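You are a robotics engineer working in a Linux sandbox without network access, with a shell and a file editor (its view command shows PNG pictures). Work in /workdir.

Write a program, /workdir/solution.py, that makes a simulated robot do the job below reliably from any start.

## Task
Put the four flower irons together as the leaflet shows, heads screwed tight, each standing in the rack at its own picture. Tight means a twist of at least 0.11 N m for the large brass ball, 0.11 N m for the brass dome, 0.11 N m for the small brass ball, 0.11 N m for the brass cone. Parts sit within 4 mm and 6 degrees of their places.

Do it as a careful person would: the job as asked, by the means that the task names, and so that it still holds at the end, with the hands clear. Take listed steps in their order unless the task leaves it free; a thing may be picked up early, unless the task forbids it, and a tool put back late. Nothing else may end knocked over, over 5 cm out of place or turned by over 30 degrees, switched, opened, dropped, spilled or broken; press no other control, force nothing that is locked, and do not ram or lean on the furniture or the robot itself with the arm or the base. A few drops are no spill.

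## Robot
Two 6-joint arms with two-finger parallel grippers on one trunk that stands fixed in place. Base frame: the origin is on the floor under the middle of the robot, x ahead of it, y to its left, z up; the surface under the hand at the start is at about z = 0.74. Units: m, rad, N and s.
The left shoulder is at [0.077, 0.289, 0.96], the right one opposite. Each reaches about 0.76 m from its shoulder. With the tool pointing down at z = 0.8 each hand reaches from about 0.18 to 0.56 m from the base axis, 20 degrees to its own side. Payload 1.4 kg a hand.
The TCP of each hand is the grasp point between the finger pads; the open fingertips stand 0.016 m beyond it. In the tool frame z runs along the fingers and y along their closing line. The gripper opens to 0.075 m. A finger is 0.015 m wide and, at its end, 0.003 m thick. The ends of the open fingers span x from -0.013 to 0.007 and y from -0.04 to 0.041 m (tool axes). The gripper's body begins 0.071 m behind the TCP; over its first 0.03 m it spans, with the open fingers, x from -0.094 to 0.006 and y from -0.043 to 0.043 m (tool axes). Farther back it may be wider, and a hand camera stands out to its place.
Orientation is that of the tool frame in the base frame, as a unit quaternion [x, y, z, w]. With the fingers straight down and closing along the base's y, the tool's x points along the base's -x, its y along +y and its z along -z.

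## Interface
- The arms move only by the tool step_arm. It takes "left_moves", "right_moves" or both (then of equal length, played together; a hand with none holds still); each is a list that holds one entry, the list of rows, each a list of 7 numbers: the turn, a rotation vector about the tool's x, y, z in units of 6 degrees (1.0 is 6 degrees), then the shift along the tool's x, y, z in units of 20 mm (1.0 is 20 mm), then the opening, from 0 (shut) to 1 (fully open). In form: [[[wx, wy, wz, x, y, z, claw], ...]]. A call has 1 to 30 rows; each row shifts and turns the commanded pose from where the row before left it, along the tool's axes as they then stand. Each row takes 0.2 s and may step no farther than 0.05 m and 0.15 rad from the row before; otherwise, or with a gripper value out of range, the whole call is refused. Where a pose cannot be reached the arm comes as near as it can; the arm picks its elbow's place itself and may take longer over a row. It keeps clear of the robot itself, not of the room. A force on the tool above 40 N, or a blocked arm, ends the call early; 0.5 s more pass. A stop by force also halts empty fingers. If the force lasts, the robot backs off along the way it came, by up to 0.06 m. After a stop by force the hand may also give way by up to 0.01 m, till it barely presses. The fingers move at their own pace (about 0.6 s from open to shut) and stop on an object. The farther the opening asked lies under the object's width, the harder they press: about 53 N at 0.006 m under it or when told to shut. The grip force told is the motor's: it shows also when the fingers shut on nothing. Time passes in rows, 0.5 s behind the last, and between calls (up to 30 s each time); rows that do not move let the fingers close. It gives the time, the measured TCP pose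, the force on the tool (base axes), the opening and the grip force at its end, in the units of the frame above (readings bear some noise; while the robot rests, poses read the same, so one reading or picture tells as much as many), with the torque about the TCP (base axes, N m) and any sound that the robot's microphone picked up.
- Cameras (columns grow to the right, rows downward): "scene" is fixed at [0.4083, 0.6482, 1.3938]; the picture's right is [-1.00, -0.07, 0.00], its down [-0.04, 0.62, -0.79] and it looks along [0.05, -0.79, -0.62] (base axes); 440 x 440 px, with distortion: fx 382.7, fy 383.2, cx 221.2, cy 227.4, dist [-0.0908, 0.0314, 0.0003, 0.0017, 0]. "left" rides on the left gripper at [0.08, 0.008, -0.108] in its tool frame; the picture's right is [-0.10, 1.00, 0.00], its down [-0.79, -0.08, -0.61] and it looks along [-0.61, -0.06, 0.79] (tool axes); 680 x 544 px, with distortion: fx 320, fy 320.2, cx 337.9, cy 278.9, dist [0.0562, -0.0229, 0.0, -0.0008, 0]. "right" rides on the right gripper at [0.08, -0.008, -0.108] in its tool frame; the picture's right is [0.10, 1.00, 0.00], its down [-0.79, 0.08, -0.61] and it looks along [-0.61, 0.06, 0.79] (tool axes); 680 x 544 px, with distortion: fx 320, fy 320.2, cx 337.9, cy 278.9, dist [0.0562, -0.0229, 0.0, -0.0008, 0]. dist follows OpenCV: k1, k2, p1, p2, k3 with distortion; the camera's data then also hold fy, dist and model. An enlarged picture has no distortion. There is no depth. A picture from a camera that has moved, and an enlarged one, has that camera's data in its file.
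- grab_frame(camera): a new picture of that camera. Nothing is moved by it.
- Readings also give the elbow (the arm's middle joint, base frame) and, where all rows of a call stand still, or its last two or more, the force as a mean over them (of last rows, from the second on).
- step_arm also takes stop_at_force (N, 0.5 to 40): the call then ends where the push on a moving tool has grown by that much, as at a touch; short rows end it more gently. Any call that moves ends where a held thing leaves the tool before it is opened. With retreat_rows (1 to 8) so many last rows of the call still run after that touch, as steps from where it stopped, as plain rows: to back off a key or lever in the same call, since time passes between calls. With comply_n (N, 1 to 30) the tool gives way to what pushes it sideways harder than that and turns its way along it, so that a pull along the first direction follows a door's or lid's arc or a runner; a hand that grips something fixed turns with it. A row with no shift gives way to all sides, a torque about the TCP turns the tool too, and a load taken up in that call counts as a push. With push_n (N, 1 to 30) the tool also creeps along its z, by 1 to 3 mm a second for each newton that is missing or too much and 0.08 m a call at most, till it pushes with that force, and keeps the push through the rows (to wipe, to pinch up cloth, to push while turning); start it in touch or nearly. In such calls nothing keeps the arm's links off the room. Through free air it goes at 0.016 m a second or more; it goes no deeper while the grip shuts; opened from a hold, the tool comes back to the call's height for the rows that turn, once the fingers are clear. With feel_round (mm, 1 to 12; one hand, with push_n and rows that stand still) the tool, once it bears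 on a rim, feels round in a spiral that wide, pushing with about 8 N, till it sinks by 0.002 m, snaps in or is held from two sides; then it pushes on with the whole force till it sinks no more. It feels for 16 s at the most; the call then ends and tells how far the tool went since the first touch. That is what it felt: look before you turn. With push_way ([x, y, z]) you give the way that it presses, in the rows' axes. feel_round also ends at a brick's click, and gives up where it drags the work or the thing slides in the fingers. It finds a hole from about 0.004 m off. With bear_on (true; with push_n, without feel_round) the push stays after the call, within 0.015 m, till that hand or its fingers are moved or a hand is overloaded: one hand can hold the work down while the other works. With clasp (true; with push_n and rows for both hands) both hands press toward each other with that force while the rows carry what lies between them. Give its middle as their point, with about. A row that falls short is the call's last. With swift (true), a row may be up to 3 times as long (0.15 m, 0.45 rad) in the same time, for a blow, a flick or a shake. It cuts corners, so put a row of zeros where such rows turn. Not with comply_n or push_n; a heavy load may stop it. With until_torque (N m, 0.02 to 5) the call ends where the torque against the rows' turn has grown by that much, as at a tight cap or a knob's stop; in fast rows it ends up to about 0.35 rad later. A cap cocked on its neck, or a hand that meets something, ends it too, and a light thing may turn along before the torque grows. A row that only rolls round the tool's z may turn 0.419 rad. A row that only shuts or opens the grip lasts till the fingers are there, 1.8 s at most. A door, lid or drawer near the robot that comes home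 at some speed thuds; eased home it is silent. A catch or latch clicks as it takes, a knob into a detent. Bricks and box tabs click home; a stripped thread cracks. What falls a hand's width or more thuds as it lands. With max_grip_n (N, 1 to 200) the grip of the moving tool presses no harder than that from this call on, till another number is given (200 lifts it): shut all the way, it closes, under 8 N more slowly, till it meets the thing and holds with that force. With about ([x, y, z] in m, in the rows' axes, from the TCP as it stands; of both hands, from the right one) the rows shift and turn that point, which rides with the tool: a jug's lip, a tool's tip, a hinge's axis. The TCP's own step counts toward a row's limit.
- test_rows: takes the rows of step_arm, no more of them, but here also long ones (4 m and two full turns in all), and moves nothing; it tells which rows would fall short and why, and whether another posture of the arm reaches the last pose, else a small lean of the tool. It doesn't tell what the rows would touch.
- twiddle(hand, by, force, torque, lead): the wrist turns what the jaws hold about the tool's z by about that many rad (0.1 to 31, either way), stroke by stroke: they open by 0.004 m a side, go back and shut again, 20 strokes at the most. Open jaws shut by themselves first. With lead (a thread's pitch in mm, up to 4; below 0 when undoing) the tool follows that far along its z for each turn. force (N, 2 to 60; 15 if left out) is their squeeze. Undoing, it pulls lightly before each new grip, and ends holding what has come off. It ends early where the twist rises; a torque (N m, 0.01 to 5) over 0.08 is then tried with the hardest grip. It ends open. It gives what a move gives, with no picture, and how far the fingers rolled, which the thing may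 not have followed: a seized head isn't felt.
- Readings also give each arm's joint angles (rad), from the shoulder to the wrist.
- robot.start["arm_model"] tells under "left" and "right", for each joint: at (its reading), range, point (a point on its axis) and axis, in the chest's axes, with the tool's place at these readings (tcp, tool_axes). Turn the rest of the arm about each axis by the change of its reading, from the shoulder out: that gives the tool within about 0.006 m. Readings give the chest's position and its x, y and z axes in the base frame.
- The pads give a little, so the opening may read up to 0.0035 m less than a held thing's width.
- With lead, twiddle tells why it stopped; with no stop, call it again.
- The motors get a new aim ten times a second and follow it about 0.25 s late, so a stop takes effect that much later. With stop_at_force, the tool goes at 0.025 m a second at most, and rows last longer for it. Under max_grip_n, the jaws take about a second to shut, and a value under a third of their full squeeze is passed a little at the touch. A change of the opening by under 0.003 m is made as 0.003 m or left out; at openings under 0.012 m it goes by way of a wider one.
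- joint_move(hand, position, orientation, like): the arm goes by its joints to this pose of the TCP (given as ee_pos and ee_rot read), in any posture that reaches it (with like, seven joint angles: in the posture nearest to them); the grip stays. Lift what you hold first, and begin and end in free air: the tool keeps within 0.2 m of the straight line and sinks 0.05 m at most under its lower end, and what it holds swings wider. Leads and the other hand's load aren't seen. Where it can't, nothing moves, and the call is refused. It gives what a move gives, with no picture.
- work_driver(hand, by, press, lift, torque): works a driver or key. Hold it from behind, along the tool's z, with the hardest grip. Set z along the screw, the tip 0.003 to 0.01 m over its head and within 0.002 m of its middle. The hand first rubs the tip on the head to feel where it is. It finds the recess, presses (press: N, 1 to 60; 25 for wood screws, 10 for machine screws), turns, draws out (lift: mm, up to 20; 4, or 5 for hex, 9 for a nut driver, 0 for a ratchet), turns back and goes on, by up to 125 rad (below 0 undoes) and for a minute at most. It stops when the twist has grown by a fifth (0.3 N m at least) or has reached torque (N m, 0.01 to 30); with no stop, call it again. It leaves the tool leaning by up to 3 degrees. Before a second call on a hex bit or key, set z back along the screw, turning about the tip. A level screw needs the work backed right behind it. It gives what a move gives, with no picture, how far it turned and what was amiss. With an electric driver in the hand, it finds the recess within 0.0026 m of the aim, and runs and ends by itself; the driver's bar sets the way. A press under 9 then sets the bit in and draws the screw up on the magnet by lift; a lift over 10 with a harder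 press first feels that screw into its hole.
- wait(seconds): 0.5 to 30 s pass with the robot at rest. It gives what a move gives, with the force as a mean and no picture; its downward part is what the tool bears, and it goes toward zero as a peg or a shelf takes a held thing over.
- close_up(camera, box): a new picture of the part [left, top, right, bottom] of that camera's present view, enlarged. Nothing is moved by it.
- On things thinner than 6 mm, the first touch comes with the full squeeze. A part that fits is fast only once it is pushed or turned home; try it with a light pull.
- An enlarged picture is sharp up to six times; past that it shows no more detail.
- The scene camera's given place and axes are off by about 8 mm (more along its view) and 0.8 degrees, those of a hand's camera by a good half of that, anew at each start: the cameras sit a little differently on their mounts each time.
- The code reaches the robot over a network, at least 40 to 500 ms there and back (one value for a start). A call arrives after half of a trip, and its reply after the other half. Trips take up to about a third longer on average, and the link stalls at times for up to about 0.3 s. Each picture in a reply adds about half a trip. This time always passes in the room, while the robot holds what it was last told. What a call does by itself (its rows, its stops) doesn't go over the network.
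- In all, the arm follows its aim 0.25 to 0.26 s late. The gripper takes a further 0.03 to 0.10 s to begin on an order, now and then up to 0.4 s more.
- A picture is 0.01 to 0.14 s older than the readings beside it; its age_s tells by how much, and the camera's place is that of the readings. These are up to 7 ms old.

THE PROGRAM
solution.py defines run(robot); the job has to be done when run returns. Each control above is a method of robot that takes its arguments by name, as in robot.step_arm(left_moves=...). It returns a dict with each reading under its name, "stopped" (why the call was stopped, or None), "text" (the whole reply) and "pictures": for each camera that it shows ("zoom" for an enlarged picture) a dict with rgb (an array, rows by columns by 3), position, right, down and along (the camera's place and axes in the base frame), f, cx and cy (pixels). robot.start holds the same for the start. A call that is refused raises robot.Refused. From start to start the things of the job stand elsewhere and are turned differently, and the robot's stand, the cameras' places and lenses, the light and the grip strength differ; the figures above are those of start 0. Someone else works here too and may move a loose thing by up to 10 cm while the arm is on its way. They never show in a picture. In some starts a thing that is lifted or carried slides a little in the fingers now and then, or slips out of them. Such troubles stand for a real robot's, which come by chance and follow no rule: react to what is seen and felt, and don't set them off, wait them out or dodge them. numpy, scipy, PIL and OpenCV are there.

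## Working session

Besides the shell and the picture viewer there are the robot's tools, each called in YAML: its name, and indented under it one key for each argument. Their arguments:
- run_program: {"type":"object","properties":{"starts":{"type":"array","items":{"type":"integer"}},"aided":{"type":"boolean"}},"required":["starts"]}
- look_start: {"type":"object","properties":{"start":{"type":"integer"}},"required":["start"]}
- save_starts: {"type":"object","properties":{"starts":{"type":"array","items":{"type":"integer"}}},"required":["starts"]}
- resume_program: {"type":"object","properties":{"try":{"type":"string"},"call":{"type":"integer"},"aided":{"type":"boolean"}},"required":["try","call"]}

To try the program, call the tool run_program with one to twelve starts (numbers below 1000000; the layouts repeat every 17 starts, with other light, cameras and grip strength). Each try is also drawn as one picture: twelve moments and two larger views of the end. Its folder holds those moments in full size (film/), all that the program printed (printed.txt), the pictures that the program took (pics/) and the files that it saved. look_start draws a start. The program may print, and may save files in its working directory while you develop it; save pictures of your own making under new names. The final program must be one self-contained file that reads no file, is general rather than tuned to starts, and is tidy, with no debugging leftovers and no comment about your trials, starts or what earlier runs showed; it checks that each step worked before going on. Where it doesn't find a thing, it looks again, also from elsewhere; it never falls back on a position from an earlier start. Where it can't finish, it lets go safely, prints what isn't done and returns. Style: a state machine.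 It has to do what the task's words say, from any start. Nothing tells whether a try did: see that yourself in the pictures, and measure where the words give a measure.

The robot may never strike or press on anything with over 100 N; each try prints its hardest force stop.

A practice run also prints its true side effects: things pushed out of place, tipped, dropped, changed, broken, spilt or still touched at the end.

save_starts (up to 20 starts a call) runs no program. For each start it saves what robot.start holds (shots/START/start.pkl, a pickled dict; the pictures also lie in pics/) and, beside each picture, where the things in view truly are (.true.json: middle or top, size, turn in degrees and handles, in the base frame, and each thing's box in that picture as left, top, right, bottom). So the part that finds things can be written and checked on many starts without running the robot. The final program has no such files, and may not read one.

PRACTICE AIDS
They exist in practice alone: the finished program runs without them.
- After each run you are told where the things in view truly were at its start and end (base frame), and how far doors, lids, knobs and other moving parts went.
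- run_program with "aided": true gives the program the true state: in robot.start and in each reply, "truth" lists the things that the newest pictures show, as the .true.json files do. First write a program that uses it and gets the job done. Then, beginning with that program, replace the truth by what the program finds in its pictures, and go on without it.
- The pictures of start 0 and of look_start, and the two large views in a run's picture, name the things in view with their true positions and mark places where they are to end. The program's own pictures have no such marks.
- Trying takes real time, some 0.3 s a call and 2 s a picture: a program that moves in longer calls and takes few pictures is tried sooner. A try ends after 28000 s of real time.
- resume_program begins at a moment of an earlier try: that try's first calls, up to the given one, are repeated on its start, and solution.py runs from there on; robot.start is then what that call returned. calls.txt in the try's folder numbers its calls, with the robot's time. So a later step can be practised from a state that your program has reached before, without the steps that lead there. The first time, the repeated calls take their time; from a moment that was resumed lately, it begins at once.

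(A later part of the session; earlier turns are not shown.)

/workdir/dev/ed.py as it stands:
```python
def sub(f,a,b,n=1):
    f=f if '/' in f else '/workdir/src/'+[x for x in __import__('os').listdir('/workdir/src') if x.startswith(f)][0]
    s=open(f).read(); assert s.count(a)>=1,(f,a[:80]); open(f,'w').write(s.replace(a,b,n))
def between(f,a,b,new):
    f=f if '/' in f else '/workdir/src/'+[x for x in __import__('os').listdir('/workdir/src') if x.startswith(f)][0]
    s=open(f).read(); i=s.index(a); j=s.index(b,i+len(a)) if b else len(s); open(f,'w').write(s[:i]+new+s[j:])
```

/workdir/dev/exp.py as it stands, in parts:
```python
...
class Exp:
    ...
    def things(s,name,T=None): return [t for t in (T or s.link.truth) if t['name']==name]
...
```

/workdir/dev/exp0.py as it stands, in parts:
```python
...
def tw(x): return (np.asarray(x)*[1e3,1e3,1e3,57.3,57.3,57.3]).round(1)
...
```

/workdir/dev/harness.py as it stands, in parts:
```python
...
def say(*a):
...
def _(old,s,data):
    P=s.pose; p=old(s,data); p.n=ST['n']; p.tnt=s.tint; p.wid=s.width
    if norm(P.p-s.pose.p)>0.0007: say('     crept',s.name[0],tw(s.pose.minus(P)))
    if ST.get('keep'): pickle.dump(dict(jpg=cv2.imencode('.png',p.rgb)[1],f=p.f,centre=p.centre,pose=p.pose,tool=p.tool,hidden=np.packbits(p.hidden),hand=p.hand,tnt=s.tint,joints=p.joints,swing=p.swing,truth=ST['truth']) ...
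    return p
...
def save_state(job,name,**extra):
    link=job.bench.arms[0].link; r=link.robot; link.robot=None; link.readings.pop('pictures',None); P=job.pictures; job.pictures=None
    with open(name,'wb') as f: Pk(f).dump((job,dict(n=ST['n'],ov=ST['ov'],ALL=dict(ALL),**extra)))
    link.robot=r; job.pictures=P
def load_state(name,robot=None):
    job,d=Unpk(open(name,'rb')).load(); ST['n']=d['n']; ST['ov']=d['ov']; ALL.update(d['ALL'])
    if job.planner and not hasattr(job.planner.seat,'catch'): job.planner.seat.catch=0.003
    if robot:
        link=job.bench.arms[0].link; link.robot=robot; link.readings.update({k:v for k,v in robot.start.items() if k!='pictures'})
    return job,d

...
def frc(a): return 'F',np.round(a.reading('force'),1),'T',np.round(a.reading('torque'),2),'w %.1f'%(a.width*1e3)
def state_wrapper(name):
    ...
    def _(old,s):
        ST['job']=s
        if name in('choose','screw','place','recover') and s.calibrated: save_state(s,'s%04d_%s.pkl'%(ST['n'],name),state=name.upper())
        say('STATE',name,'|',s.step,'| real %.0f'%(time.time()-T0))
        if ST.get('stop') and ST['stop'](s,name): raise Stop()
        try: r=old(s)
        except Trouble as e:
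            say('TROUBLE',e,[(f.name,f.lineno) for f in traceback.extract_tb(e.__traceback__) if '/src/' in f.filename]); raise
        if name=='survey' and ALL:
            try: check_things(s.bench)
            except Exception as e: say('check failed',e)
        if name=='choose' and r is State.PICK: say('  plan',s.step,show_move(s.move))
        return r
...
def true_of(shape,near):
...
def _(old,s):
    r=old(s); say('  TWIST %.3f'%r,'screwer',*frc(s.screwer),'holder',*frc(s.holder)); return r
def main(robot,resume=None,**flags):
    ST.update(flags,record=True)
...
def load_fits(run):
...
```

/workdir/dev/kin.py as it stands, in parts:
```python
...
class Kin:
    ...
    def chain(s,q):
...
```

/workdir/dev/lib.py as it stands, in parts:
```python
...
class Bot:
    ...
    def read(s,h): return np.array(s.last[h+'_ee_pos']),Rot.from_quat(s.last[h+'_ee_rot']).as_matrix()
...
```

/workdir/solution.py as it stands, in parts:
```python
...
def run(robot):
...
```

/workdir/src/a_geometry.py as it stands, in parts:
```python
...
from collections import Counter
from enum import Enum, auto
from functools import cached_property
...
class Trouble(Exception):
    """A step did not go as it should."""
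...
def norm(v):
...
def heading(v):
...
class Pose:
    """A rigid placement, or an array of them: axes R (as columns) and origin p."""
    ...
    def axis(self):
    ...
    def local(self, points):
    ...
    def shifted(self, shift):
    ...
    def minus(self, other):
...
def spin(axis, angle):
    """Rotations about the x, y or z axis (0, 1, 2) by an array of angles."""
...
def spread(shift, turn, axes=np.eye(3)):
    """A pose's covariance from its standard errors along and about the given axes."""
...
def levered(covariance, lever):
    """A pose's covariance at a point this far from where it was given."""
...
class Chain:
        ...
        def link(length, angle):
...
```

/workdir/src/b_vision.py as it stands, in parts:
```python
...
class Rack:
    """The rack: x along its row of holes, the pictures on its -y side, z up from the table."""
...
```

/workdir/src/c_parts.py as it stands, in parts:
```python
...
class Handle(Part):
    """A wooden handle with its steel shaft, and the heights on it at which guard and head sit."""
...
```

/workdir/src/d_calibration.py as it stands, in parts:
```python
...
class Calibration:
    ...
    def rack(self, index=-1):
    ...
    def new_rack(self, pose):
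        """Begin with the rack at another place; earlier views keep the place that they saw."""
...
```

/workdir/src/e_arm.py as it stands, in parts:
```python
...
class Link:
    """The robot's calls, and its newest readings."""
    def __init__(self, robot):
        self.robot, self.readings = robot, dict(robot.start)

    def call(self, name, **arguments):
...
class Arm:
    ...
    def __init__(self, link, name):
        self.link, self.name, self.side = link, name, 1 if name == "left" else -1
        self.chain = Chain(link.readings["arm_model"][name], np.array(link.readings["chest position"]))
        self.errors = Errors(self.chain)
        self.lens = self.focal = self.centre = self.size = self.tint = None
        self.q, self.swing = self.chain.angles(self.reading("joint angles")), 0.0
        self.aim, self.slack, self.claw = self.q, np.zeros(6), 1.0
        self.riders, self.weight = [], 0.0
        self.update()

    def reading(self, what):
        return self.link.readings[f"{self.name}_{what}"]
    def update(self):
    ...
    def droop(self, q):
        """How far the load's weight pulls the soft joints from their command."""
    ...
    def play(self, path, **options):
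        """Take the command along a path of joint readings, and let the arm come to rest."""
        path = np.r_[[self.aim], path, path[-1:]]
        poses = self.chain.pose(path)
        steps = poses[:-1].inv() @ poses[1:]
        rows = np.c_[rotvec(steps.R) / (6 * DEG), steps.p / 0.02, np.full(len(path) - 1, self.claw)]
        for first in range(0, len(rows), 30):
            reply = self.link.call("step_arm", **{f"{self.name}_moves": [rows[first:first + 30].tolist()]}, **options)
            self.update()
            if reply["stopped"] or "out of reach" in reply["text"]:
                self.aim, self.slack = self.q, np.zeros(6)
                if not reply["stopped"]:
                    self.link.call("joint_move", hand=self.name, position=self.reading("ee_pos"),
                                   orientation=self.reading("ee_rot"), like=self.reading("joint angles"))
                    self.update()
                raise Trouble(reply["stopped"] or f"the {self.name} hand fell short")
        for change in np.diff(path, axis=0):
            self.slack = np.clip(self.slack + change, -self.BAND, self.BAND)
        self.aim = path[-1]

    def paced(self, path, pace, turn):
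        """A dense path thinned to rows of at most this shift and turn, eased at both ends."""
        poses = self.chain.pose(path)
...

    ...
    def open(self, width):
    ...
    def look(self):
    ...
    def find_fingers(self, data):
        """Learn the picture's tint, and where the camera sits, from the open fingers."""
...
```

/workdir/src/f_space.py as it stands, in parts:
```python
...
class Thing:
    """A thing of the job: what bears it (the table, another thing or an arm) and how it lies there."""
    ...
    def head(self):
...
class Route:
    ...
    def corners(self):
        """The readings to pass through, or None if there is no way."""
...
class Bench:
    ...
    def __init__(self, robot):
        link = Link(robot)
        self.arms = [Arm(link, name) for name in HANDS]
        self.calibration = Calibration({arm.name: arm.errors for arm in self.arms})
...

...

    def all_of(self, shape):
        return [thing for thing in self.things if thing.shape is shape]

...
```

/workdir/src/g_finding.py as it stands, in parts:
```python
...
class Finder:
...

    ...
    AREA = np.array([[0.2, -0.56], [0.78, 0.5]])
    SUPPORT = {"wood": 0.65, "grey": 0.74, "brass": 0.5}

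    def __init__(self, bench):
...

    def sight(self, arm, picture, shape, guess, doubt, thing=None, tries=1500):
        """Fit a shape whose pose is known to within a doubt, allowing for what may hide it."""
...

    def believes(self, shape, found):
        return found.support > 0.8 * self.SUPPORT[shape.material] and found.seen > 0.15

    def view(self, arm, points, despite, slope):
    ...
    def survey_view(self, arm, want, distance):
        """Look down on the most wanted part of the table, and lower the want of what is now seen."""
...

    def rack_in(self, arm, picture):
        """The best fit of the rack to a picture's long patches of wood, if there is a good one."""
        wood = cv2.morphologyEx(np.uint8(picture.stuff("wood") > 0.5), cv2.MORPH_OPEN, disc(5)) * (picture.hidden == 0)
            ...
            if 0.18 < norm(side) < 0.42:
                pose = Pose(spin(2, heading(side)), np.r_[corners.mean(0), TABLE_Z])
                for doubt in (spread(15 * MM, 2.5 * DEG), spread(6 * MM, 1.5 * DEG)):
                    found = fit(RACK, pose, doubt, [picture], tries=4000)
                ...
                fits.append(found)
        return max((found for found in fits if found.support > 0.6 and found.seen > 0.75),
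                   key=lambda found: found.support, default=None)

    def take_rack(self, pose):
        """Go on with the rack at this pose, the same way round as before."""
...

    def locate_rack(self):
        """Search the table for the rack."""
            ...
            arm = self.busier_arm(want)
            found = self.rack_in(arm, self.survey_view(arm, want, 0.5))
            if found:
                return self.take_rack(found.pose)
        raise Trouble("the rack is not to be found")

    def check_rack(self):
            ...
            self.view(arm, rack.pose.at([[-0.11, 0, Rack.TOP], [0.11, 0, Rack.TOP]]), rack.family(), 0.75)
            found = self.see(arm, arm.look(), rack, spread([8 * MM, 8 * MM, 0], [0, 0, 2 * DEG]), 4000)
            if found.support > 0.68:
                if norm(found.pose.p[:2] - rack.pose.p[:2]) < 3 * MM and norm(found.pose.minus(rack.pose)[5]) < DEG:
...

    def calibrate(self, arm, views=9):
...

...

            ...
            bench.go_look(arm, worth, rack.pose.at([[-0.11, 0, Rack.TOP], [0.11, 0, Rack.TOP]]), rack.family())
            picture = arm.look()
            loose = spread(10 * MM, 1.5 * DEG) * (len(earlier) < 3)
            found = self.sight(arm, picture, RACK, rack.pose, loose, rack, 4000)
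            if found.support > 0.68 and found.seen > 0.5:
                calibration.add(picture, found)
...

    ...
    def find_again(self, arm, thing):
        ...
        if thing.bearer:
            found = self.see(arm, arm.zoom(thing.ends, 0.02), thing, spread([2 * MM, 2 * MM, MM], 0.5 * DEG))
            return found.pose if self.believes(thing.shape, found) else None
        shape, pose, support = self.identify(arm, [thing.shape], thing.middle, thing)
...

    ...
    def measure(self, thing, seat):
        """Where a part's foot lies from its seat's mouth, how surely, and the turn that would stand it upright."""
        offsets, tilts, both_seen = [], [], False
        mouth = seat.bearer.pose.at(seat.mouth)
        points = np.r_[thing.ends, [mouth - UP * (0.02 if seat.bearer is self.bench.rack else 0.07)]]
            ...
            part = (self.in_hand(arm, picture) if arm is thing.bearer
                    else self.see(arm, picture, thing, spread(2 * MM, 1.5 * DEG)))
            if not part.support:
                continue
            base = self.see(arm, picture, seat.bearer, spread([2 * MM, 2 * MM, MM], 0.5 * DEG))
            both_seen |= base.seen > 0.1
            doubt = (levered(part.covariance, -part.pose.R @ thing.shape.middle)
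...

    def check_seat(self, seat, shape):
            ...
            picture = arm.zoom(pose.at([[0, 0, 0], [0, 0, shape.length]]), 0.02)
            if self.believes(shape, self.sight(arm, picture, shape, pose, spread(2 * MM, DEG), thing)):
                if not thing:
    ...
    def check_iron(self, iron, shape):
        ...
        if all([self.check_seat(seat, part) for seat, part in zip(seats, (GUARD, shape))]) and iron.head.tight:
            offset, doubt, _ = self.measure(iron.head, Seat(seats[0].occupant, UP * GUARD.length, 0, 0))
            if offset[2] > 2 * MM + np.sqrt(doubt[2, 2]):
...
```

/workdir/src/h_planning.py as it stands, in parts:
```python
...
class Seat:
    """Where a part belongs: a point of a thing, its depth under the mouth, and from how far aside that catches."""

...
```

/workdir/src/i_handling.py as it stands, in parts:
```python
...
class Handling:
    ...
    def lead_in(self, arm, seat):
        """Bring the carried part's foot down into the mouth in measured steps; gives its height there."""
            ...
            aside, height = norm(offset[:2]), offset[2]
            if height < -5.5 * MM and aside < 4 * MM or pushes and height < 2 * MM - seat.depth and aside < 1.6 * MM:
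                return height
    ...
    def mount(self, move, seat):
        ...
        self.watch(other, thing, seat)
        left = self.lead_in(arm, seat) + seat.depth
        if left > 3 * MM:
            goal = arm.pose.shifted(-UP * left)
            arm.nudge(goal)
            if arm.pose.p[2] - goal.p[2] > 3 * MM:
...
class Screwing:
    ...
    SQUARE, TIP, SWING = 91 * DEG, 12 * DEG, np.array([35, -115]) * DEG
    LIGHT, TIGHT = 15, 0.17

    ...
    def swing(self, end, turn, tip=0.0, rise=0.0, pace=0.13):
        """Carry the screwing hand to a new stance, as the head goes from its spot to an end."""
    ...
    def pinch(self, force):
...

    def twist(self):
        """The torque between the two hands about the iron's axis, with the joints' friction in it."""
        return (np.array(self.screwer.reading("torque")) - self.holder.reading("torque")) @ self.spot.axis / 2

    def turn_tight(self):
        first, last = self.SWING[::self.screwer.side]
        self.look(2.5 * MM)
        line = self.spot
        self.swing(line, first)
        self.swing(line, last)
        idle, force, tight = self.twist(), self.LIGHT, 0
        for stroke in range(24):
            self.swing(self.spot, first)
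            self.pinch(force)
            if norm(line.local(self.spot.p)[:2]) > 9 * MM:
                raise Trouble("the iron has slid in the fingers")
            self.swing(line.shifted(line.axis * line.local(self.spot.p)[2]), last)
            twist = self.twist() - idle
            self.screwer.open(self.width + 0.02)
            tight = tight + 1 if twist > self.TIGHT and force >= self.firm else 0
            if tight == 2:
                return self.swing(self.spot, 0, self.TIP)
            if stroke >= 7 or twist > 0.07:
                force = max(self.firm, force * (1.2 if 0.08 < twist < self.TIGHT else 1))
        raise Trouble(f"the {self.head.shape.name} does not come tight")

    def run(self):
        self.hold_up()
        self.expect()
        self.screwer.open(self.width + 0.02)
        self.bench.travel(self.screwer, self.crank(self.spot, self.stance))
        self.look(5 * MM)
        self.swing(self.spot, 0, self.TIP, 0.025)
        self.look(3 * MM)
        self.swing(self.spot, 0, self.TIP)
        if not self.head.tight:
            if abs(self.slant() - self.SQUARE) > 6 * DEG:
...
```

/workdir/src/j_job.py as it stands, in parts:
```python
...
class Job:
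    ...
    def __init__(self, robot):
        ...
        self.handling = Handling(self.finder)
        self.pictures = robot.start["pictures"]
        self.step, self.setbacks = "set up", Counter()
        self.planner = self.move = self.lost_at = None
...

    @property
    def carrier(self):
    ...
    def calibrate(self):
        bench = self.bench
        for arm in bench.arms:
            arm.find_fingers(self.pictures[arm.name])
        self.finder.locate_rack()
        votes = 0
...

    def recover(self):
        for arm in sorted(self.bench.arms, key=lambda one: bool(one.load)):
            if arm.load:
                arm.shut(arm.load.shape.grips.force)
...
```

```bash
cd /workdir && python3 - <<'E'
import sys; sys.path.insert(0,'dev')
from ed import *
# --- resync after stops
sub('e','self.robot, self.readings = robot, dict(robot.start)','self.robot, self.readings, self.halted = robot, dict(robot.start), False')
between('e','''                self.aim, self.slack = self.q, np.zeros(6)
                if not reply["stopped"]''','''                raise Trouble(reply["stopped"]''','''                self.link.halted = True
''')
sub('e','''    def paced(self''','''    def regain(self):
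        """A halt changes the commands of both arms: give this one a known command again, where it is."""
        self.update()
        self.aim, self.slack = self.q + self.droop(self.q), np.zeros(6)
        tool = self.chain.pose(self.aim)
        with suppress(Trouble):
            self.link.call("joint_move", hand=self.name, position=tool.p.tolist(), like=self.reading("joint angles"),
                           orientation=Rotation.from_matrix(tool.R).as_quat().tolist())
        self.update()

    def paced(self''')
sub('a','from enum import','from contextlib import suppress\nfrom enum import')
# --- fingers once
sub('e','''        self.lens = self.focal = self.centre = self.size = self.tint = None
''','')
sub('e','''        self.riders, self.weight = [], 0.0
        self.update()
''','''        self.riders, self.weight = [], 0.0
        self.update()
        self.find_fingers(link.readings["pictures"][name])
''')
sub('e','''        return found.support
''','')
sub('j','''        for arm in bench.arms:
            arm.find_fingers(self.pictures[arm.name])
''','')
sub('j','''        self.pictures = robot.start["pictures"]
''','')
sub('j','''    def recover(self):
''','''    def recover(self):
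        self.bench.regain()
''')
sub('f','''        link = Link(robot)
        self.arms = [Arm(link, name) for name in HANDS]''','''        self.link = Link(robot)
        self.arms = [Arm(self.link, name) for name in HANDS]''')
sub('f','''    def all_of(self''','''    def regain(self):
        if self.link.halted:
            self.link.halted = False
            for arm in self.arms:
                arm.regain()

    def all_of(self''')
# --- rack finding
sub('g','def rack_in(self, arm, picture):','def rack_in(self, picture):')
sub('g','''                pose = Pose(spin(2, heading(side)), np.r_[corners.mean(0), TABLE_Z])
''','''                turned = bool(self.bench.rack) and side @ self.bench.rack.pose.R[:2, 0] < 0
                pose = Pose(spin(2, heading(side) + np.pi * turned), np.r_[corners.mean(0), TABLE_Z])
''')
sub('g','''"""The best fit of the rack to a picture's long patches of wood, if there is a good one."""''','''"""The best fit of the rack, the same way round as before, to a picture's long patches of wood."""''')
sub('g','found.support > 0.6 and found.seen > 0.75','found.support > self.RACK_SUPPORT and found.seen > 0.7')
between('g','    def take_rack(self, pose):','    def locate_rack','''    def take_rack(self, picture, found):
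        """Go on with the rack where this picture has it."""
        bench = self.bench
        if not bench.rack:
            bench.rack = Thing(RACK, found.pose)
            bench.things.append(bench.rack)
        bench.calibration.new_rack(found.pose)
        bench.calibration.add(picture, found)
        bench.rack.put(None, bench.calibration.rack())

''')
sub('g','''            found = self.rack_in(arm, self.survey_view(arm, want, 0.5))
            if found:
                return self.take_rack(found.pose)''','''            picture = self.survey_view(arm, want, 0.5)
            found = self.rack_in(picture)
            if found:
                return self.take_rack(picture, found)''')
sub('g','''            found = self.see(arm, arm.look(), rack, spread([8 * MM, 8 * MM, 0], [0, 0, 2 * DEG]), 4000)
            if found.support > 0.68:''','''            picture = arm.look()
            found = self.see(arm, picture, rack, spread([8 * MM, 8 * MM, 0], [0, 0, 2 * DEG]), 4000)
            if found.support > self.RACK_SUPPORT:''')
sub('g','self.take_rack(found.pose)\n','self.take_rack(picture, found)\n')
sub('g','''            loose = spread(10 * MM, 1.5 * DEG) * (len(earlier) < 3)
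            found = self.sight(arm, picture, RACK, rack.pose, loose, rack, 4000)
            if found.support > 0.68 and found.seen > 0.5:''','''            found = self.see(arm, picture, rack, spread(4 * MM, 0.7 * DEG) * (len(earlier) < 3), 4000)
            if found.support < 0.9 and len(earlier) < 3:
                found = max(found, self.rack_in(picture) or found, key=lambda one: one.support)
            if found.support > self.RACK_SUPPORT and found.seen > 0.5:''')
sub('g','''    SUPPORT = {"wood": 0.65, "grey": 0.74, "brass": 0.5}
''','''    SUPPORT, RACK_SUPPORT = {"wood": 0.65, "grey": 0.74, "brass": 0.5}, 0.73
''')
# --- looseness of things standing in the rack
sub('g','''    def believes(self''','''    def looseness(self, point):
        """The doubt, at this point, of a part that has been put in place: an iron may lean in its hole."""
        return levered(spread(1.2 * MM, [2 * DEG, 2 * DEG, 0]), UP * (point[2] - TABLE_Z - 0.03))

    def believes(self''')
sub('g','thing, spread([2 * MM, 2 * MM, MM], 0.5 * DEG))\n            return found.pose','thing, self.looseness(thing.middle))\n            return found.pose')
sub('g','''                    else self.see(arm, picture, thing, spread(2 * MM, 1.5 * DEG)))
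''','''                    else self.see(arm, picture, thing, spread(1.5 * MM, DEG) + loose * self.looseness(thing.middle)))
''')
sub('g','''            base = self.see(arm, picture, seat.bearer, spread([2 * MM, 2 * MM, MM], 0.5 * DEG))
''','''            base = self.see(arm, picture, seat.bearer, self.looseness(seat.bearer.middle))
''')
sub('g','''        offsets, tilts, both_seen = [], [], False
''','''        offsets, tilts, both_seen, loose = [], [], False, thing.bearer not in self.bench.arms
''')
sub('g','self.sight(arm, picture, shape, pose, spread(2 * MM, DEG), thing)):','self.sight(arm, picture, shape, pose, self.looseness(points[0]), thing, 3000)):')
# --- guard on the step
sub('i','''            if height < -5.5 * MM and aside < 4 * MM or pushes''','''            if height < -seat.inside and aside < 4 * MM or pushes''')
sub('i','''        left = self.lead_in(arm, seat) + seat.depth
        if left > 3 * MM:
            goal = arm.pose.shifted(-UP * left)
''','''        height = self.lead_in(arm, seat)
        if height < -5.5 * MM:
            goal = arm.pose.shifted(-UP * (height + seat.depth))
''')
between('h','    """Where a part belongs','    @property','''    """Where a part belongs: a point of a thing and its depth under the mouth.

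    The mouth catches the part from some way aside, and holds it once it is some way inside.
    """

    def __init__(self, bearer, point, depth=0.0, catch=2.1 * MM, inside=3.5 * MM):
        self.bearer, self.point, self.depth = bearer, np.array(point, float), depth
        self.mouth, self.catch, self.inside = self.point + UP * depth, catch, inside

    @staticmethod
    def in_rack(rack, hole):
        return Seat(rack, [Rack.HOLES_X[hole], 0, Rack.FLOOR], Rack.TOP - Rack.FLOOR, 3 * MM, 5.5 * MM)

    @staticmethod
    def on_shaft(handle, shape):
        height = Handle.SHOULDER if shape is GUARD else Handle.THREAD_START
        return Seat(handle, UP * height, HANDLE.length - height)

''')
sub('g','UP * GUARD.length, 0, 0))','UP * GUARD.length))')
# --- screwing in segments
between('i','    def twist(self):','    def run(self):','''    def twist(self):
        """The torque between the two hands about the iron's axis, less what the wrist's friction adds to it."""
        torque = np.array(self.screwer.reading("torque")) - self.holder.reading("torque")
        return torque @ self.spot.axis / 2 - self.FRICTION

    def stroke(self, line, force):
        """Turn the head on by one stroke, which ends early where it resists; gives the twists that it met."""
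        turns, twists = np.linspace(*self.SWING[::self.screwer.side], 6), []
        self.swing(self.spot, turns[0])
        self.pinch(force)
        if norm(line.local(self.spot.p)[:2]) > 9 * MM:
            raise Trouble("the iron has slid in the fingers")
        for turn in turns[1:]:
            end = line.shifted(line.axis * line.local(self.spot.p)[2])
            self.swing(end, turn)
            self.spot = end
            if self.twist() > self.RESISTS:
                twists.append(self.twist())
            if len(twists) == 2:
                break
        self.screwer.open(self.width + 0.02)
        return twists

    def turn_tight(self):
        """Screw the head on with a light grip, then tighten it with a grip that slips before the thread suffers."""
        self.look(2.5 * MM)
        line, force = self.spot, self.LIGHT
        for count in range(24):
            twists = self.stroke(line, force)
            if len(twists) == 2 and min(twists) > self.TIGHT:
                return self.swing(self.spot, 0, self.TIP)
            if count >= 7 or len(twists) == 2:
                force = max(self.firm, force * (1.12 if len(twists) == 2 else 1))
        raise Trouble(f"the {self.head.shape.name} does not come tight")

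''')
sub('i','LIGHT, TIGHT = 15, 0.17','LIGHT, FRICTION, RESISTS, TIGHT = 15, 0.02, 0.06, 0.16')
s=open('dev/harness.py').read()
s=s.replace("; P=job.pictures; job.pictures=None","").replace("link.robot=r; job.pictures=P","link.robot=r")
s=s.replace("""    if job.planner and not hasattr(job.planner.seat,'catch'): job.planner.seat.catch=0.003
""","""    if job.planner and not hasattr(job.planner.seat,'inside'): job.planner.seat.inside=0.0055
    job.bench.link=job.bench.arms[0].link; job.bench.link.halted=getattr(job.bench.link,'halted',False)
""")
s=s.replace("""    r=old(s); say('  TWIST %.3f'%r,'screwer',*frc(s.screwer),'holder',*frc(s.holder)); return r
""","""    r=old(s)
    if ST.get('tw')!=ST['n']:
        ST['tw']=ST['n']; a=true_of(s.head.shape,s.spot.p)
        say('  TWIST %.3f'%r,'turn %.0f'%(s.stance[0]/DEG),'scr %.3f hold %.3f'%(s.spot.axis@s.screwer.reading('torque'),-s.spot.axis@s.holder.reading('torque')),*frc(s.screwer)[:2],'w %.1f'%(s.screwer.width*1e3))
    return r
""")
s=s.replace("""    P=s.pose; p=old(s,data); p.n""","""    p=old(s,data); p.n""").replace("""    if norm(P.p-s.pose.p)>0.0007: say('     crept',s.name[0],tw(s.pose.minus(P)))
""","")
open('dev/harness.py','w').write(s)
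E
sed -n '/def play/,/def regain/p' src/e*.py; sed -n '/def measure/,/def check_seat/p' src/g*.py; cd dev; python3 -c "
from harness import *
for r in ['027_start3','027_start0','033_start23','033_start21']:
    F=[d for d in load_fits(r) if d['shape'] is RACK]
    print(r,np.sort([round(d['support'],2) for d in F if d['support']>0])[:25],len(F))
"
```

```text
    def play(self, path, **options):
        """Take the command along a path of joint readings, and let the arm come to rest."""
        path = np.r_[[self.aim], path, path[-1:]]
        poses = self.chain.pose(path)
        steps = poses[:-1].inv() @ poses[1:]
        rows = np.c_[rotvec(steps.R) / (6 * DEG), steps.p / 0.02, np.full(len(path) - 1, self.claw)]
        for first in range(0, len(rows), 30):
            reply = self.link.call("step_arm", **{f"{self.name}_moves": [rows[first:first + 30].tolist()]}, **options)
            self.update()
            if reply["stopped"] or "out of reach" in reply["text"]:
                self.link.halted = True
                raise Trouble(reply["stopped"] or f"the {self.name} hand fell short")
        for change in np.diff(path, axis=0):
            self.slack = np.clip(self.slack + change, -self.BAND, self.BAND)
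        self.aim = path[-1]

    def regain(self):
    def measure(self, thing, seat):
        """Where a part's foot lies from its seat's mouth, how surely, and the turn that would stand it upright."""
        offsets, tilts, both_seen, loose = [], [], False, thing.bearer not in self.bench.arms
        mouth = seat.bearer.pose.at(seat.mouth)
        points = np.r_[thing.ends, [mouth - UP * (0.02 if seat.bearer is self.bench.rack else 0.07)]]
        for arm in sorted(self.bench.arms, key=lambda one: one is not thing.bearer):
            picture = arm.zoom(points, 0.018)
            part = (self.in_hand(arm, picture) if arm is thing.bearer
                    else self.see(arm, picture, thing, spread(1.5 * MM, DEG) + loose * self.looseness(thing.middle)))
            if not part.support:
                continue
            base = self.see(arm, picture, seat.bearer, self.looseness(seat.bearer.middle))
            both_seen |= base.seen > 0.1
            doubt = (levered(part.covariance, -part.pose.R @ thing.shape.middle)
                     + levered(base.covariance, base.pose.R @ (seat.mouth - seat.bearer.shape.middle)))[:3, :3]
            way = unit(mouth - picture.pose.p)
            offsets.append((part.pose.p - base.pose.at(seat.mouth), doubt + np.outer(way, way) * (2 * MM) ** 2))
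            tilts.append((rotvec(turning(part.pose.axis, UP))[:2], part.covariance[3:5, 3:5] + np.eye(2) * DEG ** 2 / 4))
        if not both_seen:
            raise Trouble(f"the cameras do not see the {thing.shape.name} at its seat")
        return *fuse(offsets), np.r_[fuse(tilts)[0], 0]

    def check_seat(self, seat, shape):Traceback (most recent call last):
  File "<string>", line 4, in <module>
    F=[d for d in load_fits(r) if d['shape'] is RACK]
                  ~~~~~~~~~^^^
  File "/workdir/dev/harness.py", line 191, in load_fits
    with open('/workdir/runs/%s/fits.pkl'%run,'rb') as f:
         ~~~~^^^^^^^^^^^^^^^^^^^^^^^^^^^^^^^^^^^^^^
FileNotFoundError: [Errno 2] No such file or directory: '/workdir/runs/027_start3/fits.pkl'
```

```bash
cd /workdir && python3 - <<'E'
import sys; sys.path.insert(0,'dev')
from ed import *
between('g','    def looseness(self','    def believes','''    @staticmethod
    def looseness(shape):
        """The doubt of a thing that has been put in its place: an iron may lean in its hole."""
        if shape is RACK:
            return spread([2 * MM, 2 * MM, MM], 0.5 * DEG)
        above = {HANDLE: 0, GUARD: Handle.SHOULDER}.get(shape, Handle.THREAD_END) - 0.017
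        return levered(spread(1.3 * MM, [2 * DEG, 2 * DEG, 0]), shape.middle + UP * above)

''')
sub('g','self.looseness(thing.middle))\n            return','self.looseness(thing.shape))\n            return')
sub('g','''else self.see(arm, picture, thing, spread(1.5 * MM, DEG) + loose * self.looseness(thing.middle)))''','''else self.see(arm, picture, thing, doubt))''')
sub('g','''        offsets, tilts, both_seen, loose = [], [], False, thing.bearer not in self.bench.arms
''','''        offsets, tilts, both_seen = [], [], False
        doubt = spread(2 * MM, 1.5 * DEG) if thing.bearer in self.bench.arms else self.looseness(thing.shape)
''')
sub('g','self.looseness(seat.bearer.middle)','self.looseness(seat.bearer.shape)')
sub('g','''            doubt = (levered(part.covariance''','''            error = (levered(part.covariance''')
sub('g','doubt + np.outer(way, way) * (2 * MM) ** 2))','error + np.outer(way, way) * (2 * MM) ** 2))')
sub('g','self.looseness(points[0])','self.looseness(shape)')
E
cd dev; python3 -c "
from harness import *
for r in ['033_start23','033_start21']:
    F=[d for d in load_fits(r) if d['shape'] is RACK]
    print(r,np.sort([round(d['support'],2) for d in F if d['support']>0])[:25],len(F))
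"; cd ..; cat > solution.py <<'E'
import sys; sys.path.insert(0,'/workdir/dev')
from harness import *
def run(robot):
    N=[0]
    def stop(s,n):
        N[0]+=n=='recover'
        return N[0]>=5
    main(robot,stop=stop)
E
```

```text
033_start23 [0.49 0.49 0.53 0.57 0.57 0.58 0.58 0.61 0.67 0.71 0.71 0.71 0.71 0.73 0.73 0.76 0.76 0.77 0.77 0.77 0.78 0.78 0.79 0.8  0.8 ] 98
033_start21 [0.39 0.39 0.39 0.62 0.63 0.95 0.95 0.95 0.96 0.96 0.96 0.97 0.97 0.98 0.99 0.99 1.  ] 92
```

```bash
cd /workdir && grep "rack sup" runs/033_start23/log.txt | awk '{printf "%s:%s/%s ", $3,$7,$9} END{print ""}' | sed 's/fit//g' | fold -w 200; python3 dev/mont.py 3 420 $(grep "rack sup 0.[456]" runs/033_start23/log.txt | sed 's/.*fit#\([0-9]*\).*/\1/' | head -6 | xargs printf "runs/033_start23/f%04d.jpg ")
```

```text
#1:0.99/1.00 #2:0.80/0.86 #3:1.00/0.87 #4:1.00/0.89 #5:0.99/0.87 #6:1.00/0.79 #7:1.00/0.68 #8:0.99/0.81 #9:1.00/0.82 #10:0.99/0.84 #11:0.99/1.00 #12:1.00/0.81 #13:1.00/0.82 #14:0.97/0.86 #15:1.00/0.81
 #16:1.00/0.91 #17:0.87/0.76 #18:1.00/0.89 #66:1.00/0.22 #68:1.00/0.20 #70:0.86/0.25 #72:1.00/0.19 #74:0.78/0.26 #76:0.97/0.15 #78:0.77/0.26 #80:0.94/0.13 #82:0.76/0.27 #84:0.90/0.14 #86:0.71/0.26 #88
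:0.96/0.13 #90:0.73/0.26 #92:0.98/0.13 #94:0.57/0.26 #96:0.98/0.17 #98:0.80/0.26 #100:0.97/0.12 #102:0.57/0.29 #104:0.99/0.16 #106:0.61/0.32 #108:0.99/0.16 #110:0.77/0.25 #112:0.97/0.11 #114:0.97/0.19
 #116:0.95/0.14 #123:0.99/0.32 #125:0.99/0.39 #127:0.97/0.40 #129:0.97/0.31 #131:0.95/0.38 #133:0.95/0.24 #135:0.71/0.33 #137:0.92/0.14 #139:0.53/0.33 #141:0.95/0.20 #148:0.90/0.37 #150:1.00/0.38 #152
:0.84/0.40 #154:1.00/0.36 #156:0.80/0.40 #158:0.99/0.34 #160:0.86/0.38 #162:0.96/0.32 #164:0.71/0.39 #166:0.97/0.28 #173:0.90/0.48 #175:1.00/0.16 #177:0.85/0.49 #179:0.96/0.14 #181:0.79/0.48 #183:0.88
/0.12 #185:0.76/0.46 #187:1.00/0.09 #189:0.77/0.44 #191:1.00/0.09 #193:0.80/0.46 #195:1.00/0.09 #197:0.71/0.41 #199:0.97/0.11 #201:0.67/0.49 #203:0.95/0.14 #205:0.73/0.33 #207:1.00/0.08 #209:0.82/0.49
 #211:0.96/0.10 #213:0.78/0.23 #215:0.94/0.09 #217:0.94/0.32 #219:1.00/0.10 #338:1.00/0.65 #488:0.93/0.68 #504:0.99/0.41 #517:0.97/0.76 
```

View /workdir/m1.png

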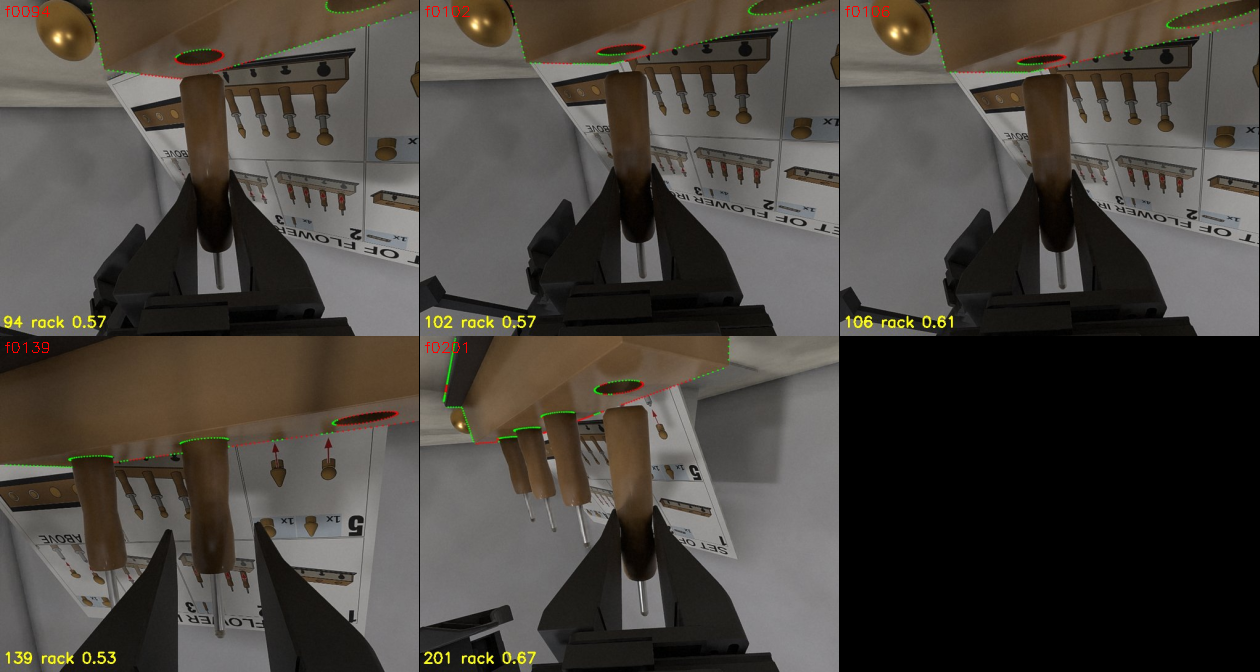

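run_program:
  starts: [21,23]
  aided: true

```text
start 21: the program ran to its end; ended at 2485 s after 1421 calls; force stops 0; side effects: none; picture: runs/034_start21/film.png
truly, at the start (base frame, m): iron rack middle [0.561, 0.019, 0.764], turned -89.0 degrees; iron handle middle [0.379, 0.311, 0.757], turned -90.0 degrees; heat guard middle [0.481, 0.16, 0.757], turned 179.0 degrees; iron handle middle [0.379, 0.256, 0.757], turned -90.0 degrees; heat guard middle [0.276, 0.232, 0.757], turned 79.0 degrees; iron handle middle [0.379, 0.204, 0.757], turned -90.0 degrees; heat guard middle [0.34, -0.104, 0.757], turned -177.0 degrees; iron handle middle [0.379, 0.149, 0.757], turned -90.0 degrees; heat guard middle [0.295, -0.28, 0.757], turned 15.0 degrees; large brass ball middle [0.528, 0.243, 0.754], turned -31.0 degrees; brass dome middle [0.488, -0.107, 0.754], turned -41.0 degrees; small brass ball middle [0.421, 0.035, 0.749], turned -95.0 degrees; brass cone middle [0.572, -0.292, 0.749], turned -57.0 degrees; peg board middle [0.418, -0.11, 0.748], turned -90.0 degrees; handle rest middle [0.358, 0.23, 0.745], turned -90.0 degrees; stem sleeve middle [0.314, 0.45, 0.759], turned -90.0 degrees
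truly, at the end (base frame, m): iron rack middle [0.561, 0.019, 0.764], turned -89.0 degrees; iron handle middle [0.561, -0.016, 0.822], turned -143.0 degrees; heat guard middle [0.563, -0.085, 0.869], turned -174.0 degrees; iron handle middle [0.563, -0.086, 0.822], turned -139.0 degrees; heat guard middle [0.562, -0.017, 0.869], turned 25.0 degrees; iron handle middle [0.561, 0.054, 0.822], turned -110.0 degrees; heat guard middle [0.56, 0.124, 0.869], turned -133.0 degrees; iron handle middle [0.56, 0.124, 0.822], turned -81.0 degrees; heat guard middle [0.561, 0.053, 0.869], turned 95.0 degrees; large brass ball middle [0.56, 0.124, 0.907], turned -129.0 degrees; brass dome middle [0.561, 0.054, 0.901], turned 85.0 degrees; small brass ball middle [0.561, -0.016, 0.901], turned 132.0 degrees; brass cone middle [0.563, -0.086, 0.907], turned 128.0 degrees; stem sleeve middle [0.314, 0.45, 0.759], turned -90.0 degrees; handle rest middle [0.358, 0.229, 0.745], turned -90.0 degrees; leaf sprig middle [0.393, 0.505, 0.746], turned -90.0 degrees
screwing the brass cone tight: the handle does not find its seat
screwing the brass cone tight: the handle does not find its seat
All four irons stand in the rack.

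start 23: the program ran to its end; ended at 1123 s after 590 calls; force stops 0; side effects: iron handle0 is still touched; picture: runs/034_start23/film.png
truly, at the start (base frame, m): iron rack middle [0.502, 0.065, 0.764], turned 91.0 degrees; iron handle middle [0.293, 0.278, 0.757], turned -77.0 degrees; heat guard middle [0.4, -0.016, 0.757], turned -3.0 degrees; iron handle middle [0.305, 0.224, 0.757], turned -78.0 degrees; heat guard middle [0.288, -0.274, 0.757], turned 84.0 degrees; iron handle middle [0.316, 0.173, 0.757], turned -78.0 degrees; heat guard middle [0.257, -0.153, 0.757], turned 107.0 degrees; iron handle middle [0.328, 0.12, 0.757], turned -78.0 degrees; heat guard middle [0.279, -0.076, 0.757], turned -115.0 degrees; large brass ball middle [0.488, -0.129, 0.754], turned -23.0 degrees; brass dome middle [0.288, -0.372, 0.755], turned 67.0 degrees; small brass ball middle [0.229, -0.087, 0.749], turned -160.0 degrees; brass cone middle [0.307, -0.074, 0.749], turned 140.0 degrees; handle rest middle [0.29, 0.194, 0.745], turned -78.0 degrees; peg board middle [0.374, -0.21, 0.748], turned -83.0 degrees; stem sleeve middle [0.264, 0.4, 0.759], turned -90.0 degrees
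truly, at the end (base frame, m): iron rack middle [0.502, 0.065, 0.764], turned 91.0 degrees; iron handle middle [0.341, -0.069, 0.852], turned -145.0 degrees; heat guard middle [0.499, 0.17, 0.869], turned 22.0 degrees; iron handle middle [0.503, 0.03, 0.822], turned -99.0 degrees; heat guard middle [0.503, 0.031, 0.869], turned 99.0 degrees; iron handle middle [0.502, 0.101, 0.822], turned -145.0 degrees; heat guard middle [0.501, 0.101, 0.869], turned 157.0 degrees; iron handle middle [0.5, 0.17, 0.822], turned -122.0 degrees; heat guard middle [0.349, -0.088, 0.895], turned -11.0 degrees; large brass ball middle [0.354, -0.102, 0.93], turned -125.0 degrees; brass dome middle [0.288, -0.372, 0.755], turned 67.0 degrees; small brass ball middle [0.229, -0.087, 0.749], turned -160.0 degrees; brass cone middle [0.334, -0.056, 0.749], turned -22.0 degrees; peg board middle [0.374, -0.21, 0.748], turned -83.0 degrees; handle rest middle [0.289, 0.196, 0.745], turned -77.0 degrees; leaflet middle [0.689, -0.087, 0.873], turned -91.0 degrees
screwing the large brass ball tight: stopped in row 1 (right hand): the held thing left the tool; the commanded pose is now the measured one
screwing the large brass ball tight: the right hand cannot reach there
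screwing the large brass ball tight: the right hand cannot reach there
screwing the large brass ball tight: the right hand cannot reach there
screwing the large brass ball tight: the right hand cannot reach there
```

```bash
cd /workdir; awk '/STATE screw/{f=1} f' runs/034_start23/log.txt | grep -v "nudge\|fit#\|settle\|check_seat" | cut -c1-185 | awk '/TWIST/{printf "%s@%s ",$4,$6; t=1; next} {if(t)print ""; t=0; print}' | head -64
```

```text
 386  721.4 STATE screw | screwing the large brass ball tight | real 595
 386  721.4  > hold_up
 387  725.2    sweep l 2 to [343.5 -61.3 852.5] miss [-1.4  1.2  0.   0.5  0.1 -0.5]
 388  726.5    shut l 200 got 58.9 F [ 0.5 -0.1 -1.9] T [ 0.01 -0.03  0.03] w 21.6
 389  726.5    in hand foot [58.   0.1 32.1] slant 69.6 side -0.0
 391  731.6    sweep r 2 to [328.4 -83.  986.5] miss [-0.1  1.7  0.2  0.2 -0.   0.1]
 392  731.6    look#293 moved [-0.8 -1.7  1.7] true ([0.328, -0.081, 0.943], 11, -106.0) ([0.342, -0.07, 0.855], 11, -136.0) dist 89.8
 394  735.6    look#294 moved [ 0.5  0.6 -0.9] true ([0.328, -0.081, 0.943], 11, -107.0) ([0.342, -0.07, 0.855], 11, -136.0) dist 89.8
 395  738.3  > lean
 396  738.3    look#295 moved [-0.1 -0.1 -0.2] true ([0.328, -0.081, 0.943], 11, -107.0) ([0.342, -0.07, 0.855], 11, -136.0) dist 89.8
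 399  744.6    shut r 15 got 13.5 F [-1.2  0.2 -0.1] T [ 0.01 -0.05 -0.05] w 30.2
 400  745.8    shut l 12 got 13.0 F [ 0.2 -0.4 -1.5] T [0.02 0.04 0.04] w 21.8
 404  752.6    shut l 200 got 55.1 F [ 1.2 -0.8 -0.2] T [ 0.13  0.18 -0.01] w 21.3
 406  754.0    in hand foot [62.6  0.   7.8] slant 90.9 side 0.1
 406  754.0  > turn_tight
 407  754.0    look#298 moved [-0.8 -0.7 -2. ] true ([0.355, -0.102, 0.937], 22, -107.0) ([0.343, -0.07, 0.854], 22, -137.0) dist 89.8
 409  759.9    look#299 moved [-0.3  0.  -0.4] true ([0.355, -0.102, 0.936], 23, -107.0) ([0.343, -0.07, 0.854], 22, -137.0) dist 88.8
 410  763.2    shut r 15 got 12.0 F [-1.4 -0.9  0.1] T [ 0.05 -0.04  0.04] w 30.2
0.032@-85 0.057@-55 0.025@-25 0.007@5 0.024@35 
 418  782.3    look#300 moved [-0.2 -1.  -2.1] true ([0.354, -0.102, 0.934], 23, 104.0) ([0.342, -0.069, 0.852], 23, -137.0) dist 89.2
 420  786.9    shut r 15 got 11.9 F [-1.8 -0.6  0.5] T [0.04 0.01 0.01] w 30.2
0.037@-85 -0.001@-55 -0.015@-25 0.028@5 -0.000@35 
 428  805.8    look#301 moved [-0.6 -0.9 -1.9] true ([0.353, -0.102, 0.933], 23, -44.0) ([0.342, -0.068, 0.851], 23, -138.0) dist 89.4
 430  810.5    shut r 15 got 12.6 F [-1.5 -0.1 -0.7] T [0.04 0.02 0.02] w 30.4
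0.034@-85 0.005@-55 -0.022@-25 -0.033@5 0.001@35 
 438  829.4    look#302 moved [-0.5 -1.3 -2. ] true ([0.353, -0.101, 0.931], 23, 167.0) ([0.342, -0.068, 0.85], 23, -138.0) dist 88.2
 441  835.2    shut r 15 got 14.2 F [-1.8 -1.4  0.8] T [0.06 0.03 0.02] w 30.2
0.015@-85 -0.016@-55 0.056@-25 -0.008@5 0.013@35 
 449  854.1    look#303 moved [-1.3 -1.6 -0.1] true ([0.352, -0.101, 0.93], 23, 15.0) ([0.342, -0.068, 0.85], 23, -138.0) dist 87.1
 451  859.0    shut r 15 got 11.6 F [ 1.9 -0.3 -0.3] T [ 0.   -0.01  0.04] w 29.9
0.031@-85 -0.004@-55 -0.010@-25 0.021@5 0.041@35 
 459  878.3    look#304 moved [-1.4 -1.   0.3] true ([0.352, -0.1, 0.931], 23, -137.0) ([0.342, -0.068, 0.85], 23, -138.0) dist 87.7
 461  883.0    shut r 15 got 10.8 F [0.4 0.5 0. ] T [ 0.03  0.01 -0.02] w 30.2
-0.011@-85 -0.037@-55 -0.012@-25 0.013@5 0.025@35 
 469  902.0    look#305 moved [-1.6 -0.8 -0.2] true ([0.352, -0.1, 0.931], 23, 73.0) ([0.342, -0.069, 0.851], 23, -139.0) dist 86.4
 472  907.9    shut r 15 got 15.2 F [-0.7 -0.3  0.4] T [ 0.03 -0.05 -0.03] w 29.9
0.042@-85 0.001@-55 -0.010@-25 -0.038@5 -0.023@35 
 480  926.8    look#306 moved [-1.7 -0.9  0.7] true ([0.352, -0.1, 0.932], 22, -75.0) ([0.342, -0.069, 0.851], 22, -139.0) dist 87.3
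 483  932.7    shut r 15 got 12.5 F [-0.6 -1.  -0.8] T [ 0.1  -0.05  0.03] w 30.2
-0.004@-85 0.005@-55 -0.027@-25 0.056@5 -0.066@35 
 491  951.7    look#307 moved [-1.5 -1.  -1. ] true ([0.352, -0.1, 0.931], 23, 137.0) ([0.342, -0.069, 0.851], 23, -139.0) dist 86.4
 493  956.3    shut r 21 got 17.3 F [-1.7 -0.9  0.2] T [ 0.03 -0.05 -0.03] w 29.9
-0.010@-85 -0.006@-55 0.012@-25 -0.021@5 -0.001@35 
 501  975.2    look#308 moved [-0.8 -2.1 -0.3] true ([0.352, -0.101, 0.93], 23, -12.0) ([0.341, -0.069, 0.851], 23, -140.0) dist 85.9
 504  981.1    shut r 21 got 17.0 F [1.3 0.1 0.7] T [ 0.01  0.   -0.01] w 29.9
-0.001@-85 -0.008@-55 0.071@-25 0.164@5 
 511  997.3    look#309 moved [-0.8 -2.5  1.2] true ([0.352, -0.102, 0.931], 22, -115.0) ([0.341, -0.071, 0.852], 23, -142.0) dist 85.6
 513 1001.7    shut r 23 got 21.9 F [-0.2 -1.2 -0.1] T [ 0.06 -0.04 -0.01] w 29.9
0.227@-85 0.091@-55 
 518 1011.8    look#310 moved [ 1.9 -4.7 -0.2] true ([0.352, -0.105, 0.93], 24, -123.0) ([0.34, -0.072, 0.851], 24, -145.0) dist 86.5
 520 1016.3    shut r 26 got 23.3 F [-7.7 -4.3 -0.2] T [ 0.03 -0.08  0.08] w 29.9
0.229@-85 0.056@-55 
 523 1023.2   # step_arm ['stopped in row 1 (right hand): the held thing left the tool; the commanded pose is now the measured one']
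 523 1023.2 TROUBLE stopped in row 1 (right hand): the held thing left the tool; the commanded pose is now the measured one [('screw', 146), ('run', 250), ('turn_tight', 230), ('stroke'
 523 1023.2 STATE recover | screwing the large brass ball tight | real 975
 525 1025.2  > withdraw
 527 1029.2     glide r want [ 1.5 -6.2 24.2  0.   0.   0. ] miss [ 0.7 -0.9  1.6  0.1 -0.  -0.2] F [ 0.3  0.2 -0.5]
 528 1031.7     glide r want [ 1.5 -6.2 24.2  0.   0.   0. ] miss [ 0.9 -1.1 -0.2 -0.   0.3 -0.2] F [-0.1 -0.4 -1.2]
 529 1032.9    shut l 40 got 36.1 F [-0.8 -0.1 -1. ] T [0.08 0.06 0.04] w 21.6
 529 1032.9  > withdraw
 529 1032.9 STATE inspect | screwing the large brass ball tight | real 983
 529 1032.9  > check_rack
 530 1035.2    sweep r 1 to [495.  -35.6 956.1] miss [ 0.4  1.9 -2.2 -0.1 -0.3  0.3]
 536 1042.3    sweep r 1 to [433.6 147.9 904.8] miss [-1.8  0.9  3.6  0.5 -0.7  0.5]
```

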